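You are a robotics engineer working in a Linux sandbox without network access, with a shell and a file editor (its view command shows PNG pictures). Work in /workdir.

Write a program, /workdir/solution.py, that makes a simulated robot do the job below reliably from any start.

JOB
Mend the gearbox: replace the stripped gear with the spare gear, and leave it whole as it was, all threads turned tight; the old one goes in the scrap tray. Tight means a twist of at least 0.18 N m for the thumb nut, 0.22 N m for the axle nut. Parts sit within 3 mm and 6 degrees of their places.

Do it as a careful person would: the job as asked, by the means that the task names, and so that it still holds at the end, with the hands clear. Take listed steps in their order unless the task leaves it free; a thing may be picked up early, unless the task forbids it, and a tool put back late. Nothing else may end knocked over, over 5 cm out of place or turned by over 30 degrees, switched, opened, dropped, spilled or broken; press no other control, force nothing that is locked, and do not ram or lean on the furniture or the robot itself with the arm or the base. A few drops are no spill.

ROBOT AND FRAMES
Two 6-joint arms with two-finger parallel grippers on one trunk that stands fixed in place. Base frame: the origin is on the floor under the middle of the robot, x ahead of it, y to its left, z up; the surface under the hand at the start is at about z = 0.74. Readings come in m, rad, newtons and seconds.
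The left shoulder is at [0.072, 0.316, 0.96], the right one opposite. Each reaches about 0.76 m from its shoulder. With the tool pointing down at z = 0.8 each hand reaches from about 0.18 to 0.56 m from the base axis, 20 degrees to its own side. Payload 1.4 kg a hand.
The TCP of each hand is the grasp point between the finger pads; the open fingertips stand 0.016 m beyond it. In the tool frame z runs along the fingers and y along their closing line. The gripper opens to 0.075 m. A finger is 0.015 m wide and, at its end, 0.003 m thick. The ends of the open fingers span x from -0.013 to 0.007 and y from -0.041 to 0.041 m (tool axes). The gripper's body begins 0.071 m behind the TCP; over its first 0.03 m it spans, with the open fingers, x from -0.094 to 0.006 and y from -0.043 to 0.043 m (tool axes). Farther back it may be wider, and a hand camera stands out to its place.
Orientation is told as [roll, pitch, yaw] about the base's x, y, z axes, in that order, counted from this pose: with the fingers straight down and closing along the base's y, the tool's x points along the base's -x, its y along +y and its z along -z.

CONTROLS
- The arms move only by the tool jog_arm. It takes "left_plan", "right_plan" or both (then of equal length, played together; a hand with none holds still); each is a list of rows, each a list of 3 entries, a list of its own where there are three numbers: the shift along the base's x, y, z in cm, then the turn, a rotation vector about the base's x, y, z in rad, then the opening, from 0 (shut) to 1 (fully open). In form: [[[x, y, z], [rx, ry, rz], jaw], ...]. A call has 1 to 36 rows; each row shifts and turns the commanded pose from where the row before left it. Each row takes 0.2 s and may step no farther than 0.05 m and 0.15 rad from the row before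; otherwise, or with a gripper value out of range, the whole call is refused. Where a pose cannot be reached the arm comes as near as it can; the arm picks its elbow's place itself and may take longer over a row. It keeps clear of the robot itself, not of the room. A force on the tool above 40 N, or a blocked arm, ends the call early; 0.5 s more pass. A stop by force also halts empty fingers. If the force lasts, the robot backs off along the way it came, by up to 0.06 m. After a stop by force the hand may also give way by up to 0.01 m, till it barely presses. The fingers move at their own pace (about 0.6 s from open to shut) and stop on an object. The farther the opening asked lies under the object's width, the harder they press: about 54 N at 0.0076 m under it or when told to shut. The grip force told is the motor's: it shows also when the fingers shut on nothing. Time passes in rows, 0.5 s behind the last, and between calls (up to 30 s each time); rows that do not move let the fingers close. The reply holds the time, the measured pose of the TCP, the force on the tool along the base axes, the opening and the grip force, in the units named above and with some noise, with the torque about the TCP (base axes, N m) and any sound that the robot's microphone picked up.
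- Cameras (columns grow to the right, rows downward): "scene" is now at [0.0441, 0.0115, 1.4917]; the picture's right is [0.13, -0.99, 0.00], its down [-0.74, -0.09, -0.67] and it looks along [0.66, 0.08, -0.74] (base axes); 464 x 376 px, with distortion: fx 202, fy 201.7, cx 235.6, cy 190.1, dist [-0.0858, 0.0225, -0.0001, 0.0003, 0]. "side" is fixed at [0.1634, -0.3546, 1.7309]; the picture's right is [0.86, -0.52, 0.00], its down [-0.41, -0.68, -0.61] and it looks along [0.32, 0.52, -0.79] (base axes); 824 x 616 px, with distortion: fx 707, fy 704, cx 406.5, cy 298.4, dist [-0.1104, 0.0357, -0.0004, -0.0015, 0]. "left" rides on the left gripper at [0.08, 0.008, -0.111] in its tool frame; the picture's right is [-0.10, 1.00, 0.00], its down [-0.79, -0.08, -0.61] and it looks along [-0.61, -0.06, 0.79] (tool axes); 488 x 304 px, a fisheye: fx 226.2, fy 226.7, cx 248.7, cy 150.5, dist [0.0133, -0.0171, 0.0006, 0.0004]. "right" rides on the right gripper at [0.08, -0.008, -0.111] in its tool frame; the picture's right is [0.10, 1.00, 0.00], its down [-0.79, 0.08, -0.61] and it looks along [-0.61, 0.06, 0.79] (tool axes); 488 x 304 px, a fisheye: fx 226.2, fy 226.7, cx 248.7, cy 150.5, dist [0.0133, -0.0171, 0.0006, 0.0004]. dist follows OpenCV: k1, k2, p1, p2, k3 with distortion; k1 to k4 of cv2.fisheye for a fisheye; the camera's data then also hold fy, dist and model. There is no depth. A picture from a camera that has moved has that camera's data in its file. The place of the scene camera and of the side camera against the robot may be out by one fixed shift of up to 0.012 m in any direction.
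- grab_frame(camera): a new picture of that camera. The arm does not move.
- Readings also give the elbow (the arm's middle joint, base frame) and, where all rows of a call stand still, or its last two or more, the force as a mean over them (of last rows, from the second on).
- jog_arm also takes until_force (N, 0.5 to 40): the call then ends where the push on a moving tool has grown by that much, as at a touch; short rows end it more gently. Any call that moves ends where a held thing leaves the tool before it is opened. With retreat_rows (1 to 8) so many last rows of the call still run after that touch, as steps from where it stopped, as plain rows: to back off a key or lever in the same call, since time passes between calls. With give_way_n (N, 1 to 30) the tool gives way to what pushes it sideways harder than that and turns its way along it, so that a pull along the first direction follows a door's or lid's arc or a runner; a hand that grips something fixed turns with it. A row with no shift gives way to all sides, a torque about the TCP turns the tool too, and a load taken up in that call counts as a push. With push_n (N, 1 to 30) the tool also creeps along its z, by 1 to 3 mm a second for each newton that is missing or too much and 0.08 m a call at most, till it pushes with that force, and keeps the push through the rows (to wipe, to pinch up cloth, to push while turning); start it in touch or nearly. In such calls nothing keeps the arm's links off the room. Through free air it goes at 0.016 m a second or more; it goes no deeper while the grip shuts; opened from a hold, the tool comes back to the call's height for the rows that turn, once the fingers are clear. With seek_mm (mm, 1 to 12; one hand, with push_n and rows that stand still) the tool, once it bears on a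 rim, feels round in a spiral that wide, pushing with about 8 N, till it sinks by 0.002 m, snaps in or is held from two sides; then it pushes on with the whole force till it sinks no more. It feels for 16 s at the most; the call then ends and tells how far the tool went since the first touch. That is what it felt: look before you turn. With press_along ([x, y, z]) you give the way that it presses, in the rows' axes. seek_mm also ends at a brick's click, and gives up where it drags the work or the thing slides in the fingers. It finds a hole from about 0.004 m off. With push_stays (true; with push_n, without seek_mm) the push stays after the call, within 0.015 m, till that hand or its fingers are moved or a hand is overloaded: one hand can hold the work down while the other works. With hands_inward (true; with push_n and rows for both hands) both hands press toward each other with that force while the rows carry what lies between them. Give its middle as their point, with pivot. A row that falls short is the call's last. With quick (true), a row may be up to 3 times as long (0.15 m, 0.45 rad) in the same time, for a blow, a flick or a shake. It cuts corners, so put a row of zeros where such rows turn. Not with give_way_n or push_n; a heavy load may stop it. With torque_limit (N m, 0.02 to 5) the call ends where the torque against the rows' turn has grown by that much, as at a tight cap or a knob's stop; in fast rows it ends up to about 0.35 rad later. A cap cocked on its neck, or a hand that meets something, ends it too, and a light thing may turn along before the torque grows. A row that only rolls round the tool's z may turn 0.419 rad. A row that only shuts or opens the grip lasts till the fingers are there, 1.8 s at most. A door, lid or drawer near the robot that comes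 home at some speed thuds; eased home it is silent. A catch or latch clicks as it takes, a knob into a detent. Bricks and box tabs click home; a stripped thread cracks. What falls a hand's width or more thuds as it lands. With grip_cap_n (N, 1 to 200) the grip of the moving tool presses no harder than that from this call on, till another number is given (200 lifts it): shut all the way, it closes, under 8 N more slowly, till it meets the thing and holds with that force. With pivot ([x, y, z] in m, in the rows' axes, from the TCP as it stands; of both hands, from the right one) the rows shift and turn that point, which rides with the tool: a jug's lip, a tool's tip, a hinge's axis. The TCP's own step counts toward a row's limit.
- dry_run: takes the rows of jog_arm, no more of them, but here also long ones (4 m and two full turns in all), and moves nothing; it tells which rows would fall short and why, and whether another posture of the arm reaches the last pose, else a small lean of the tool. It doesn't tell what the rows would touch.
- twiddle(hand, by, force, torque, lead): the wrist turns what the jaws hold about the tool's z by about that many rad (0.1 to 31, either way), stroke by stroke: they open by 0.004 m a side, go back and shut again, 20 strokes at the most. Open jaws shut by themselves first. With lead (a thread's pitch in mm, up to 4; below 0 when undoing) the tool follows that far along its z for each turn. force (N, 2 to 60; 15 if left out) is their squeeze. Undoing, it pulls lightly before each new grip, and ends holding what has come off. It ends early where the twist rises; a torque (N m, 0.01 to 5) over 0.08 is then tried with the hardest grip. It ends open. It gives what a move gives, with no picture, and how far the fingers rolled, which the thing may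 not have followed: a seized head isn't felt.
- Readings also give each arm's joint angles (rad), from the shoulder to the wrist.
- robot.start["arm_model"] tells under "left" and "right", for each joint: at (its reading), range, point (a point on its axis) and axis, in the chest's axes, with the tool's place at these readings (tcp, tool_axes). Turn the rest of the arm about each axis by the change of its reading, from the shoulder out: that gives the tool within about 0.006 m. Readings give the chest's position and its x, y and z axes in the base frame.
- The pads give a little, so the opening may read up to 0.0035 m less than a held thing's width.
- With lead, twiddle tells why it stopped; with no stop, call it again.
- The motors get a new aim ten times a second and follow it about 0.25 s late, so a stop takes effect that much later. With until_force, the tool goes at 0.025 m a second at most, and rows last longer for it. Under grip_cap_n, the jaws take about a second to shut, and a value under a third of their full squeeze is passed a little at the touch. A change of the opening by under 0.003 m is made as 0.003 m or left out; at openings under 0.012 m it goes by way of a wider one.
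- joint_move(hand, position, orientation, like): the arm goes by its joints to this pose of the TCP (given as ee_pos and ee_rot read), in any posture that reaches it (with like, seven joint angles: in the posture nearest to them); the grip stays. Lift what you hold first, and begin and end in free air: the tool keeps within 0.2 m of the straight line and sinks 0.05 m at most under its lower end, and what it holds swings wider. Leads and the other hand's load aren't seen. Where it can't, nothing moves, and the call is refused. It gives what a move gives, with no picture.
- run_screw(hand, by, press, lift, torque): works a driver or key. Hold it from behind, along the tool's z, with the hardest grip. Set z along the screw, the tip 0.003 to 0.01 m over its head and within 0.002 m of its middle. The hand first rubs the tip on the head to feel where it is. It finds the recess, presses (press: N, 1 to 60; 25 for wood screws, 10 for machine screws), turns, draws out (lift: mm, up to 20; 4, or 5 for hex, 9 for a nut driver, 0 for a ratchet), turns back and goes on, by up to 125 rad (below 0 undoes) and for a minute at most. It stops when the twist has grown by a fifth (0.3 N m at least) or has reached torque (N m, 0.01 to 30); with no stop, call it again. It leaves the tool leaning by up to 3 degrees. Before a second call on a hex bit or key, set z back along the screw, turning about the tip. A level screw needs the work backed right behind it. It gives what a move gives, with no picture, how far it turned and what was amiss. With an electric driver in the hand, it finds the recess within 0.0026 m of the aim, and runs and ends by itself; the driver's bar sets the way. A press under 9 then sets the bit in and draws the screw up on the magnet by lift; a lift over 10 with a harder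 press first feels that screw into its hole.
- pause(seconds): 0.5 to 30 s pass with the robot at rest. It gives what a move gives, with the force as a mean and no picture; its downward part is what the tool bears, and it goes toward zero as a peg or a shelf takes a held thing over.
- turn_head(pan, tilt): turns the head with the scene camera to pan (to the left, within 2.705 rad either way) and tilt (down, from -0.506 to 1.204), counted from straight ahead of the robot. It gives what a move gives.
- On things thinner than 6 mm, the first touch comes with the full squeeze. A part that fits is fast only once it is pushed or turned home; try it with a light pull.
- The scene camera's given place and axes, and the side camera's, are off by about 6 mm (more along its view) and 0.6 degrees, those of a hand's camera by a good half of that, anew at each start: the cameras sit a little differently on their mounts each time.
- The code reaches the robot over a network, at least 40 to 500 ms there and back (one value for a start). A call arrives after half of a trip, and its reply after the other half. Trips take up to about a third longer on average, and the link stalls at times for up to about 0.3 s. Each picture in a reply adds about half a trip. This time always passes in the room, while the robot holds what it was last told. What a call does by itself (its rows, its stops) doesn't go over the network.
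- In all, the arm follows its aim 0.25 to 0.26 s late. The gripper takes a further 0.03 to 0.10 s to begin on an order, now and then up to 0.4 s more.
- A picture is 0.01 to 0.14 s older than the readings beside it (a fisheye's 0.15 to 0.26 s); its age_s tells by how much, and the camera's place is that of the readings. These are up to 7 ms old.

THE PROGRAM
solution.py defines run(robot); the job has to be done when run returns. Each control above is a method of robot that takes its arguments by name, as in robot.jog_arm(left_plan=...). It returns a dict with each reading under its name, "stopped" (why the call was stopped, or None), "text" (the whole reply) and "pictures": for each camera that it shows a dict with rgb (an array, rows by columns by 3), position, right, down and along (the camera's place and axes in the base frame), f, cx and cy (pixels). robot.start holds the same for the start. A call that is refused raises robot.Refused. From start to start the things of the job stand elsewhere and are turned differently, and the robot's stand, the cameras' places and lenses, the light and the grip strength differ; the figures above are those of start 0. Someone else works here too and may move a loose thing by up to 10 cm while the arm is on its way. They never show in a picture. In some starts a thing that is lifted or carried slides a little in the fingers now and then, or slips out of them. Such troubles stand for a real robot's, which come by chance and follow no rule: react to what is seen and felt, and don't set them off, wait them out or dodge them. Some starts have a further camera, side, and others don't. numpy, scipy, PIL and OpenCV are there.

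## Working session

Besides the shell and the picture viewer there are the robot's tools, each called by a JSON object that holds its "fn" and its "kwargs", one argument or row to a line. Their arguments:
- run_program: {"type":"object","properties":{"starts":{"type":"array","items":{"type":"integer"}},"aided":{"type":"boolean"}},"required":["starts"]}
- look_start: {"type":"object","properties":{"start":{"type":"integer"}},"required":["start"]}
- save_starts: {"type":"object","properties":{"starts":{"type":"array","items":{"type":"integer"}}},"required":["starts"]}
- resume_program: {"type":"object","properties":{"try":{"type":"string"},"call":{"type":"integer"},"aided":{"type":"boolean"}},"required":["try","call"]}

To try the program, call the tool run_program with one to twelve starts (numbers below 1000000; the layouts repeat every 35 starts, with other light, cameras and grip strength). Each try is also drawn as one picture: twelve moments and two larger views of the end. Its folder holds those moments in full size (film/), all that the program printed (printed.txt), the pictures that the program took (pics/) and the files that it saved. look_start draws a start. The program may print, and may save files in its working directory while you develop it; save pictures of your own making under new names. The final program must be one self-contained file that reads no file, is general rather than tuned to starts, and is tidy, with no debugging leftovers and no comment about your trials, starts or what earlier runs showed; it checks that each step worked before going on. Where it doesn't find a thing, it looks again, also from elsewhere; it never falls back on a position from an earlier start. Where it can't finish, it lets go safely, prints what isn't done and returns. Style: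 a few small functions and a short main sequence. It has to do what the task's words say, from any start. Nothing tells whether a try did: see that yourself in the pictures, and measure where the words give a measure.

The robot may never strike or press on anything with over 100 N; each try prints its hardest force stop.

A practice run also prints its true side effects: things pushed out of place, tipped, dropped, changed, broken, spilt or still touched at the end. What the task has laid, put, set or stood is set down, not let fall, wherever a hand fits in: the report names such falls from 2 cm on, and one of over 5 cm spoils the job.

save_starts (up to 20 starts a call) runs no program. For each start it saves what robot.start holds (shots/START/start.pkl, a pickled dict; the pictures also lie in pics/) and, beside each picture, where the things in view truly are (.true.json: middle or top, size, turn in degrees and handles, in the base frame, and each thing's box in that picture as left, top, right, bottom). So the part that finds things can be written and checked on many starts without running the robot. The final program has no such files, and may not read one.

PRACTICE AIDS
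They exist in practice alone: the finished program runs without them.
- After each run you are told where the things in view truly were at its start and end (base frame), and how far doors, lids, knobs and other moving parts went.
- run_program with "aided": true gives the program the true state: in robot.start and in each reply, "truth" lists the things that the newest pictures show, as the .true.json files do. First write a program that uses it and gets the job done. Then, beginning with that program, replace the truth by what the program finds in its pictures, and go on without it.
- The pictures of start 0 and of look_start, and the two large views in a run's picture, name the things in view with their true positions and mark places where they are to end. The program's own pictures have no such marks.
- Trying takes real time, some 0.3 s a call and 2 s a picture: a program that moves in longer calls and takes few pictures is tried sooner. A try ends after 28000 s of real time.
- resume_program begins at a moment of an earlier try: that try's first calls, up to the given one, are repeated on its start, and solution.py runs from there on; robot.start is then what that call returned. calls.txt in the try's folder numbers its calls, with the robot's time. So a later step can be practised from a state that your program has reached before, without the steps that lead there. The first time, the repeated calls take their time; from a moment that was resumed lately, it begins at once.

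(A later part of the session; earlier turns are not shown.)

{"fn": "run_program", "kwargs": {
  "starts": [239,240,241,242,243,244,245,246,247,248,249,250],
  "aided": false
}}

```text
start 239: the program ran to its end; ended at 2682 s after 1106 calls; force stops 0; side effects: none; picture: runs/061_start239/film.png
truly, at the start (base frame, m): spare gear middle [0.602, 0.059, 0.754], turned 27.0 degrees; output gear middle [0.507, 0.25, 0.827], turned -90.0 degrees; drive wheel middle [0.507, 0.25, 0.854], turned -90.0 degrees; bearing bridge middle [0.507, 0.217, 0.809], turned -90.0 degrees; spacer middle [0.507, 0.25, 0.877], turned -90.0 degrees; thumb nut middle [0.507, 0.298, 0.821], turned -90.0 degrees; thumb nut middle [0.507, 0.137, 0.821], turned -90.0 degrees; axle nut middle [0.507, 0.25, 0.891], turned -90.0 degrees; stripped gear middle [0.507, 0.207, 0.786], turned -90.0 degrees; scrap tray top [0.496, -0.277, 0.744], turned -73.0 degrees; scrap tray middle [0.496, -0.277, 0.754], turned -73.0 degrees
truly, at the end (base frame, m): spare gear middle [0.507, 0.207, 0.786], turned 89.0 degrees; output gear middle [0.507, 0.25, 0.827], turned -90.0 degrees; drive wheel middle [0.507, 0.25, 0.854], turned -90.0 degrees; bearing bridge middle [0.508, 0.218, 0.809], turned -90.0 degrees; spacer middle [0.507, 0.25, 0.877], turned -120.0 degrees; thumb nut middle [0.507, 0.298, 0.821], turned -19.0 degrees; thumb nut middle [0.507, 0.137, 0.821], turned 7.0 degrees; axle nut middle [0.507, 0.25, 0.891], turned -10.0 degrees; stripped gear middle [0.497, -0.276, 0.758], turned -74.0 degrees; scrap tray top [0.496, -0.277, 0.744], turned -73.0 degrees; scrap tray middle [0.496, -0.277, 0.754], turned -73.0 degrees

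start 240: the program ran to its end; ended at 2358 s after 996 calls; force stops 0; side effects: none; picture: runs/061_start240/film.png
truly, at the start (base frame, m): spare gear middle [0.453, 0.061, 0.754], turned -51.0 degrees; output gear middle [0.457, 0.3, 0.827], turned -90.0 degrees; drive wheel middle [0.457, 0.3, 0.854], turned -90.0 degrees; bearing bridge middle [0.457, 0.267, 0.809], turned -90.0 degrees; spacer middle [0.457, 0.3, 0.877], turned -90.0 degrees; thumb nut middle [0.457, 0.348, 0.821], turned -90.0 degrees; thumb nut middle [0.457, 0.187, 0.821], turned -90.0 degrees; axle nut middle [0.457, 0.3, 0.891], turned -90.0 degrees; stripped gear middle [0.457, 0.257, 0.786], turned -90.0 degrees; scrap tray top [0.58, -0.1, 0.744], turned -77.0 degrees; scrap tray middle [0.58, -0.1, 0.754], turned -77.0 degrees; leaflet middle [0.803, 0.128, 0.873], turned -90.0 degrees
truly, at the end (base frame, m): spare gear middle [0.457, 0.257, 0.786], turned -91.0 degrees; output gear middle [0.457, 0.3, 0.827], turned -90.0 degrees; drive wheel middle [0.457, 0.3, 0.854], turned -89.0 degrees; bearing bridge middle [0.457, 0.267, 0.809], turned -90.0 degrees; spacer middle [0.457, 0.3, 0.877], turned -119.0 degrees; thumb nut middle [0.457, 0.348, 0.821], turned -33.0 degrees; thumb nut middle [0.457, 0.187, 0.821], turned 64.0 degrees; axle nut middle [0.457, 0.3, 0.891], turned -55.0 degrees; stripped gear middle [0.581, -0.101, 0.758], turned -115.0 degrees; scrap tray top [0.58, -0.1, 0.744], turned -77.0 degrees; scrap tray middle [0.58, -0.1, 0.754], turned -77.0 degrees

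start 241: the program ran to its end; ended at 1541 s after 634 calls; force stops 0; side effects: none; picture: runs/061_start241/film.png
truly, at the start (base frame, m): spare gear middle [0.363, 0.174, 0.754], turned 175.0 degrees; output gear middle [0.457, 0.35, 0.827], turned -90.0 degrees; drive wheel middle [0.457, 0.35, 0.854], turned -90.0 degrees; bearing bridge middle [0.457, 0.317, 0.809], turned -90.0 degrees; spacer middle [0.457, 0.35, 0.877], turned -90.0 degrees; thumb nut middle [0.457, 0.398, 0.821], turned -90.0 degrees; thumb nut middle [0.457, 0.237, 0.821], turned -90.0 degrees; axle nut middle [0.457, 0.35, 0.891], turned -90.0 degrees; stripped gear middle [0.457, 0.307, 0.786], turned -90.0 degrees; scrap tray top [0.55, -0.023, 0.744], turned -94.0 degrees; scrap tray middle [0.55, -0.023, 0.754], turned -94.0 degrees
truly, at the end (base frame, m): spare gear middle [0.457, 0.307, 0.786], turned 161.0 degrees; output gear middle [0.531, 0.468, 0.779], turned -47.0 degrees; drive wheel middle [0.456, 0.527, 0.758], turned 86.0 degrees; bearing bridge middle [0.339, 0.461, 0.745], turned 87.0 degrees; spacer middle [0.243, 0.293, 0.744], turned -123.0 degrees; thumb nut middle [0.538, 0.4, 0.747], turned -94.0 degrees; thumb nut middle [0.52, 0.161, 0.747], turned -80.0 degrees; axle nut middle [0.414, 0.041, 0.749], turned -118.0 degrees; stripped gear middle [0.543, -0.017, 0.758], turned -22.0 degrees; scrap tray top [0.55, -0.023, 0.744], turned -94.0 degrees; leaflet middle [0.715, 0.31, 0.873], turned -77.0 degrees; scrap tray middle [0.55, -0.023, 0.754], turned -94.0 degrees
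Trouble: the spacer left the fingers.
Trouble: the far thumb nut left the fingers.
Trouble: the output gear does not come over its pin as it is held.
Trouble: something is in the way of the output gear.
Trouble: something is in the way of the output gear.
Trouble: something is in the way of the output gear.
Trouble: there is no free spot for the output gear.
Trouble: there is no free spot for the output gear.
Trouble: there is no free spot for the output gear.
Trouble: there is no free spot for the output gear.
Trouble: there is no free spot for the output gear.
Trouble: there is no free spot for the output gear.
Trouble: there is no free spot for the output gear.
Trouble: there is no free spot for the output gear.
Not done: the output gear is not in its place.
Not done: the bridge is not in its place.
Not done: the far thumb nut is not in its place.
Not done: the near thumb nut is not in its place.
Not done: the wheel is not in its place.
Not done: the spacer is not in its place.
Not done: the axle nut is not in its place.

start 242: the program ran to its end; ended at 2440 s after 1019 calls; force stops 0; side effects: none; picture: runs/061_start242/film.png
truly, at the start (base frame, m): spare gear middle [0.429, 0.14, 0.754], turned 107.0 degrees; output gear middle [0.507, 0.3, 0.827], turned -90.0 degrees; drive wheel middle [0.507, 0.3, 0.854], turned -90.0 degrees; bearing bridge middle [0.507, 0.267, 0.809], turned -90.0 degrees; spacer middle [0.507, 0.3, 0.877], turned -90.0 degrees; thumb nut middle [0.507, 0.348, 0.821], turned -90.0 degrees; thumb nut middle [0.507, 0.187, 0.821], turned -90.0 degrees; axle nut middle [0.507, 0.3, 0.891], turned -90.0 degrees; stripped gear middle [0.507, 0.257, 0.786], turned -90.0 degrees; scrap tray top [0.539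, -0.161, 0.744], turned -72.0 degrees; scrap tray middle [0.539, -0.161, 0.754], turned -72.0 degrees; leaflet middle [0.831, 0.231, 0.873], turned -80.0 degrees
truly, at the end (base frame, m): spare gear middle [0.507, 0.257, 0.786], turned 89.0 degrees; output gear middle [0.507, 0.3, 0.827], turned -90.0 degrees; drive wheel middle [0.508, 0.3, 0.854], turned -90.0 degrees; bearing bridge middle [0.507, 0.267, 0.809], turned -90.0 degrees; spacer middle [0.507, 0.3, 0.877], turned -179.0 degrees; thumb nut middle [0.507, 0.348, 0.821], turned -103.0 degrees; thumb nut middle [0.507, 0.187, 0.821], turned 74.0 degrees; axle nut middle [0.507, 0.3, 0.891], turned -54.0 degrees; stripped gear middle [0.544, -0.161, 0.758], turned -33.0 degrees; scrap tray top [0.539, -0.161, 0.744], turned -72.0 degrees; scrap tray middle [0.539, -0.161, 0.754], turned -72.0 degrees

start 243: the program ran to its end; ended at 2699 s after 1010 calls; force stops 0; side effects: none; picture: runs/061_start243/film.png
truly, at the start (base frame, m): spare gear middle [0.544, 0.337, 0.754], turned 65.0 degrees; output gear middle [0.457, 0.3, 0.827], turned -90.0 degrees; drive wheel middle [0.457, 0.3, 0.854], turned -90.0 degrees; bearing bridge middle [0.457, 0.267, 0.809], turned -90.0 degrees; spacer middle [0.457, 0.3, 0.877], turned -90.0 degrees; thumb nut middle [0.457, 0.348, 0.821], turned -90.0 degrees; thumb nut middle [0.457, 0.187, 0.821], turned -90.0 degrees; axle nut middle [0.457, 0.3, 0.891], turned -90.0 degrees; stripped gear middle [0.457, 0.257, 0.786], turned -90.0 degrees; scrap tray top [0.668, -0.217, 0.744], turned -87.0 degrees; scrap tray middle [0.668, -0.217, 0.754], turned -87.0 degrees; leaflet middle [0.779, 0.17, 0.873], turned -99.0 degrees
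truly, at the end (base frame, m): spare gear middle [0.457, 0.257, 0.786], turned -90.0 degrees; output gear middle [0.457, 0.3, 0.827], turned -90.0 degrees; drive wheel middle [0.458, 0.299, 0.854], turned -90.0 degrees; bearing bridge middle [0.456, 0.267, 0.809], turned -90.0 degrees; spacer middle [0.458, 0.3, 0.877], turned -90.0 degrees; thumb nut middle [0.457, 0.348, 0.821], turned -47.0 degrees; thumb nut middle [0.457, 0.187, 0.821], turned -101.0 degrees; axle nut middle [0.457, 0.3, 0.891], turned 22.0 degrees; stripped gear middle [0.67, -0.217, 0.758], turned -90.0 degrees; scrap tray top [0.668, -0.217, 0.744], turned -87.0 degrees; scrap tray middle [0.668, -0.217, 0.754], turned -87.0 degrees

start 244: the program ran to its end; ended at 2674 s after 1062 calls; force stops 0; side effects: none; picture: runs/061_start244/film.png
truly, at the start (base frame, m): spare gear middle [0.639, 0.26, 0.754], turned 93.0 degrees; output gear middle [0.457, 0.3, 0.827], turned -90.0 degrees; drive wheel middle [0.457, 0.3, 0.854], turned -90.0 degrees; bearing bridge middle [0.457, 0.267, 0.809], turned -90.0 degrees; spacer middle [0.457, 0.3, 0.877], turned -90.0 degrees; thumb nut middle [0.457, 0.348, 0.821], turned -90.0 degrees; thumb nut middle [0.457, 0.187, 0.821], turned -90.0 degrees; axle nut middle [0.457, 0.3, 0.891], turned -90.0 degrees; stripped gear middle [0.457, 0.257, 0.786], turned -90.0 degrees; scrap tray top [0.546, -0.186, 0.744], turned -85.0 degrees; scrap tray middle [0.546, -0.186, 0.754], turned -85.0 degrees; leaflet middle [0.794, 0.08, 0.873], turned -91.0 degrees
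truly, at the end (base frame, m): spare gear middle [0.457, 0.257, 0.786], turned 125.0 degrees; output gear middle [0.457, 0.3, 0.827], turned -90.0 degrees; drive wheel middle [0.457, 0.3, 0.854], turned -90.0 degrees; bearing bridge middle [0.456, 0.268, 0.809], turned -90.0 degrees; spacer middle [0.457, 0.301, 0.877], turned -91.0 degrees; thumb nut middle [0.457, 0.187, 0.821], turned 43.0 degrees; axle nut middle [0.457, 0.3, 0.891], turned -105.0 degrees; stripped gear middle [0.549, -0.186, 0.758], turned -79.0 degrees; scrap tray top [0.546, -0.186, 0.744], turned -85.0 degrees; scrap tray middle [0.546, -0.186, 0.754], turned -85.0 degrees

start 245: the program ran to its end; ended at 4429 s after 1963 calls; force stops 0; side effects: none; picture: runs/061_start245/film.png
truly, at the start (base frame, m): spare gear middle [0.614, 0.213, 0.754], turned -5.0 degrees; output gear middle [0.507, 0.35, 0.827], turned -90.0 degrees; drive wheel middle [0.507, 0.35, 0.854], turned -90.0 degrees; bearing bridge middle [0.507, 0.317, 0.809], turned -90.0 degrees; spacer middle [0.507, 0.35, 0.877], turned -90.0 degrees; thumb nut middle [0.507, 0.398, 0.821], turned -90.0 degrees; thumb nut middle [0.507, 0.237, 0.821], turned -90.0 degrees; axle nut middle [0.507, 0.35, 0.891], turned -90.0 degrees; stripped gear middle [0.507, 0.307, 0.786], turned -90.0 degrees; scrap tray top [0.54, -0.203, 0.744], turned -88.0 degrees; scrap tray middle [0.54, -0.203, 0.754], turned -88.0 degrees
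truly, at the end (base frame, m): spare gear middle [0.507, 0.307, 0.786], turned -17.0 degrees; output gear middle [0.507, 0.35, 0.827], turned -92.0 degrees; drive wheel middle [0.481, 0.519, 0.758], turned -30.0 degrees; bearing bridge middle [0.507, 0.317, 0.809], turned -90.0 degrees; spacer middle [0.418, 0.202, 0.744], turned 79.0 degrees; thumb nut middle [0.962, 0.583, 0.754], turned -8.0 degrees; thumb nut middle [0.478, 0.161, 0.747], turned -169.0 degrees; axle nut middle [0.395, 0.259, 0.749], turned 70.0 degrees; stripped gear middle [0.54, -0.235, 0.758], turned -102.0 degrees; scrap tray top [0.54, -0.203, 0.744], turned -88.0 degrees; scrap tray middle [0.54, -0.203, 0.754], turned -88.0 degrees
Trouble: the far thumb nut left the fingers.
For now, the far thumb nut is nowhere to be had.
For now, the far thumb nut is nowhere to be had.
For now, the far thumb nut is nowhere to be had.
Trouble: the far thumb nut is nowhere to be had.
Trouble: the far thumb nut is nowhere to be had.
Trouble: the far thumb nut is nowhere to be had.
Trouble: the far thumb nut is nowhere to be had.
Trouble: the far thumb nut is nowhere to be had.
Trouble: the far thumb nut left the fingers.
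Not done: the far thumb nut is not in its place.
Not done: the near thumb nut is not in its place.
Not done: the wheel is not in its place.
Not done: the spacer is not in its place.
Not done: the axle nut is not in its place.

start 246: the program ran to its end; ended at 2599 s after 998 calls; force stops 0; side effects: none; picture: runs/061_start246/film.png
truly, at the start (base frame, m): spare gear middle [0.388, 0.234, 0.754], turned -78.0 degrees; output gear middle [0.457, 0.35, 0.827], turned -90.0 degrees; drive wheel middle [0.457, 0.35, 0.854], turned -90.0 degrees; bearing bridge middle [0.457, 0.317, 0.809], turned -90.0 degrees; spacer middle [0.457, 0.35, 0.877], turned -90.0 degrees; thumb nut middle [0.457, 0.398, 0.821], turned -90.0 degrees; thumb nut middle [0.457, 0.237, 0.821], turned -90.0 degrees; axle nut middle [0.457, 0.35, 0.891], turned -90.0 degrees; stripped gear middle [0.457, 0.307, 0.786], turned -90.0 degrees; scrap tray top [0.618, -0.167, 0.744], turned -106.0 degrees; scrap tray middle [0.618, -0.167, 0.754], turned -106.0 degrees
truly, at the end (base frame, m): spare gear middle [0.457, 0.307, 0.786], turned -126.0 degrees; output gear middle [0.457, 0.35, 0.827], turned -90.0 degrees; drive wheel middle [0.458, 0.35, 0.854], turned -90.0 degrees; bearing bridge middle [0.458, 0.318, 0.809], turned -90.0 degrees; spacer middle [0.458, 0.35, 0.877], turned -90.0 degrees; thumb nut middle [0.457, 0.398, 0.821], turned -23.0 degrees; thumb nut middle [0.457, 0.237, 0.821], turned -70.0 degrees; axle nut middle [0.457, 0.35, 0.891], turned 103.0 degrees; stripped gear middle [0.618, -0.164, 0.758], turned -101.0 degrees; scrap tray top [0.618, -0.167, 0.744], turned -106.0 degrees; scrap tray middle [0.618, -0.167, 0.754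], turned -106.0 degrees

start 247: the program ran to its end; ended at 1103 s after 433 calls; force stops 0; side effects: none; picture: runs/061_start247/film.png
truly, at the start (base frame, m): spare gear middle [0.601, 0.185, 0.754], turned -179.0 degrees; output gear middle [0.457, 0.35, 0.827], turned -90.0 degrees; drive wheel middle [0.457, 0.35, 0.854], turned -90.0 degrees; bearing bridge middle [0.457, 0.317, 0.809], turned -90.0 degrees; spacer middle [0.457, 0.35, 0.877], turned -90.0 degrees; thumb nut middle [0.457, 0.237, 0.821], turned -90.0 degrees; axle nut middle [0.457, 0.35, 0.891], turned -90.0 degrees; stripped gear middle [0.457, 0.307, 0.786], turned -90.0 degrees; scrap tray top [0.584, -0.185, 0.744], turned -65.0 degrees; scrap tray middle [0.584, -0.185, 0.754], turned -65.0 degrees
truly, at the end (base frame, m): spare gear middle [0.601, 0.185, 0.754], turned -179.0 degrees; output gear middle [0.457, 0.35, 0.827], turned -89.0 degrees; drive wheel middle [0.457, 0.529, 0.758], turned 85.0 degrees; bearing bridge middle [0.337, 0.46, 0.745], turned 87.0 degrees; spacer middle [0.399, 0.159, 0.744], turned 158.0 degrees; thumb nut middle [0.54, 0.4, 0.747], turned -35.0 degrees; thumb nut middle [0.458, 0.161, 0.747], turned -142.0 degrees; axle nut middle [0.338, 0.222, 0.749], turned 145.0 degrees; stripped gear middle [0.457, 0.307, 0.786], turned -90.0 degrees; scrap tray top [0.584, -0.185, 0.744], turned -65.0 degrees; scrap tray middle [0.584, -0.185, 0.754], turned -65.0 degrees
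Trouble: the left arm was stopped: stopped in row 14 (left hand): the held thing left the tool; the commanded pose is now the measured one.
Trouble: the output gear does not come off.
Trouble: the output gear does not come off.
Trouble: the output gear does not come off.
Trouble: the output gear does not come off.
Trouble: the output gear does not come off.
Trouble: the output gear does not come off.
Trouble: the output gear does not come off.
Trouble: the output gear does not come off.
Trouble: the output gear does not come off.
Trouble: the output gear does not come off.
Trouble: the output gear does not come off.
Not done: the spare gear is not in its place.
Not done: the output gear is not in its place.
Not done: the bridge is not in its place.
Not done: the far thumb nut is not in its place.
Not done: the near thumb nut is not in its place.
Not done: the wheel is not in its place.
Not done: the spacer is not in its place.
Not done: the axle nut is not in its place.
Not done: the stripped gear is not in the scrap tray.

start 248: the program ran to its end; ended at 2320 s after 988 calls; force stops 0; side effects: none; picture: runs/061_start248/film.png
truly, at the start (base frame, m): spare gear middle [0.459, 0.18, 0.754], turned -82.0 degrees; output gear middle [0.457, 0.4, 0.827], turned -90.0 degrees; drive wheel middle [0.457, 0.4, 0.854], turned -90.0 degrees; bearing bridge middle [0.457, 0.367, 0.809], turned -90.0 degrees; spacer middle [0.457, 0.4, 0.877], turned -90.0 degrees; thumb nut middle [0.457, 0.287, 0.821], turned -90.0 degrees; axle nut middle [0.457, 0.4, 0.891], turned -90.0 degrees; stripped gear middle [0.457, 0.357, 0.786], turned -90.0 degrees; scrap tray top [0.589, -0.101, 0.744], turned -124.0 degrees; scrap tray middle [0.589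, -0.101, 0.754], turned -124.0 degrees
truly, at the end (base frame, m): spare gear middle [0.457, 0.357, 0.786], turned -126.0 degrees; output gear middle [0.457, 0.4, 0.827], turned -90.0 degrees; drive wheel middle [0.457, 0.4, 0.854], turned -90.0 degrees; bearing bridge middle [0.457, 0.368, 0.809], turned -90.0 degrees; spacer middle [0.457, 0.401, 0.877], turned -90.0 degrees; thumb nut middle [0.457, 0.287, 0.821], turned -73.0 degrees; axle nut middle [0.457, 0.4, 0.891], turned -125.0 degrees; stripped gear middle [0.596, -0.101, 0.758], turned -87.0 degrees; scrap tray top [0.589, -0.101, 0.744], turned -124.0 degrees; scrap tray middle [0.589, -0.101, 0.754], turned -124.0 degrees

start 249: the program ran to its end; ended at 2459 s after 1034 calls; force stops 0; side effects: none; picture: runs/061_start249/film.png
truly, at the start (base frame, m): spare gear middle [0.633, 0.081, 0.754], turned -140.0 degrees; output gear middle [0.507, 0.25, 0.827], turned -90.0 degrees; drive wheel middle [0.507, 0.25, 0.854], turned -90.0 degrees; bearing bridge middle [0.507, 0.217, 0.809], turned -90.0 degrees; spacer middle [0.507, 0.25, 0.877], turned -90.0 degrees; thumb nut middle [0.507, 0.298, 0.821], turned -90.0 degrees; thumb nut middle [0.507, 0.137, 0.821], turned -90.0 degrees; axle nut middle [0.507, 0.25, 0.891], turned -90.0 degrees; stripped gear middle [0.507, 0.207, 0.786], turned -90.0 degrees; scrap tray top [0.625, -0.177, 0.744], turned -107.0 degrees; scrap tray middle [0.625, -0.177, 0.754], turned -107.0 degrees
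truly, at the end (base frame, m): spare gear middle [0.507, 0.207, 0.786], turned -90.0 degrees; output gear middle [0.507, 0.25, 0.827], turned -90.0 degrees; drive wheel middle [0.506, 0.25, 0.854], turned -90.0 degrees; bearing bridge middle [0.508, 0.218, 0.809], turned -90.0 degrees; spacer middle [0.507, 0.25, 0.877], turned -126.0 degrees; thumb nut middle [0.507, 0.298, 0.821], turned -88.0 degrees; thumb nut middle [0.507, 0.137, 0.821], turned 62.0 degrees; axle nut middle [0.507, 0.25, 0.891], turned 1.0 degrees; stripped gear middle [0.63, -0.174, 0.758], turned -40.0 degrees; scrap tray top [0.625, -0.177, 0.744], turned -107.0 degrees; scrap tray middle [0.625, -0.177, 0.754], turned -107.0 degrees

start 250: the program ran to its end; ended at 2340 s after 956 calls; force stops 0; side effects: none; picture: runs/061_start250/film.png
truly, at the start (base frame, m): spare gear middle [0.443, 0.128, 0.754], turned -30.0 degrees; output gear middle [0.457, 0.35, 0.827], turned -90.0 degrees; drive wheel middle [0.457, 0.35, 0.854], turned -90.0 degrees; bearing bridge middle [0.457, 0.317, 0.809], turned -90.0 degrees; spacer middle [0.457, 0.35, 0.877], turned -90.0 degrees; thumb nut middle [0.457, 0.237, 0.821], turned -90.0 degrees; axle nut middle [0.457, 0.35, 0.891], turned -90.0 degrees; stripped gear middle [0.457, 0.307, 0.786], turned -90.0 degrees; scrap tray top [0.598, -0.053, 0.744], turned -88.0 degrees; scrap tray middle [0.598, -0.053, 0.754], turned -88.0 degrees
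truly, at the end (base frame, m): spare gear middle [0.457, 0.307, 0.786], turned -54.0 degrees; output gear middle [0.457, 0.35, 0.827], turned -90.0 degrees; drive wheel middle [0.457, 0.35, 0.854], turned -90.0 degrees; bearing bridge middle [0.456, 0.317, 0.809], turned -90.0 degrees; spacer middle [0.457, 0.35, 0.877], turned -90.0 degrees; thumb nut middle [0.457, 0.237, 0.821], turned -73.0 degrees; axle nut middle [0.457, 0.35, 0.891], turned -125.0 degrees; stripped gear middle [0.597, -0.054, 0.758], turned -90.0 degrees; scrap tray top [0.598, -0.053, 0.744], turned -88.0 degrees
```

```bash
cd /workdir; ls; wc -l src/*.py
```

```text
__pycache__
attic
build.py
dev.py
list.txt
mont.py
mounts.pkl
old
old2
ov.py
pics
rows.py
runs
seg.sh
shots
solution.py
src
start0
summ.py
tmp
tools_list.py
tools_list2.py
  282 src/arm.py
  218 src/bench.py
  838 src/job.py
   98 src/parts.py
  511 src/vis.py
 1947 total
```

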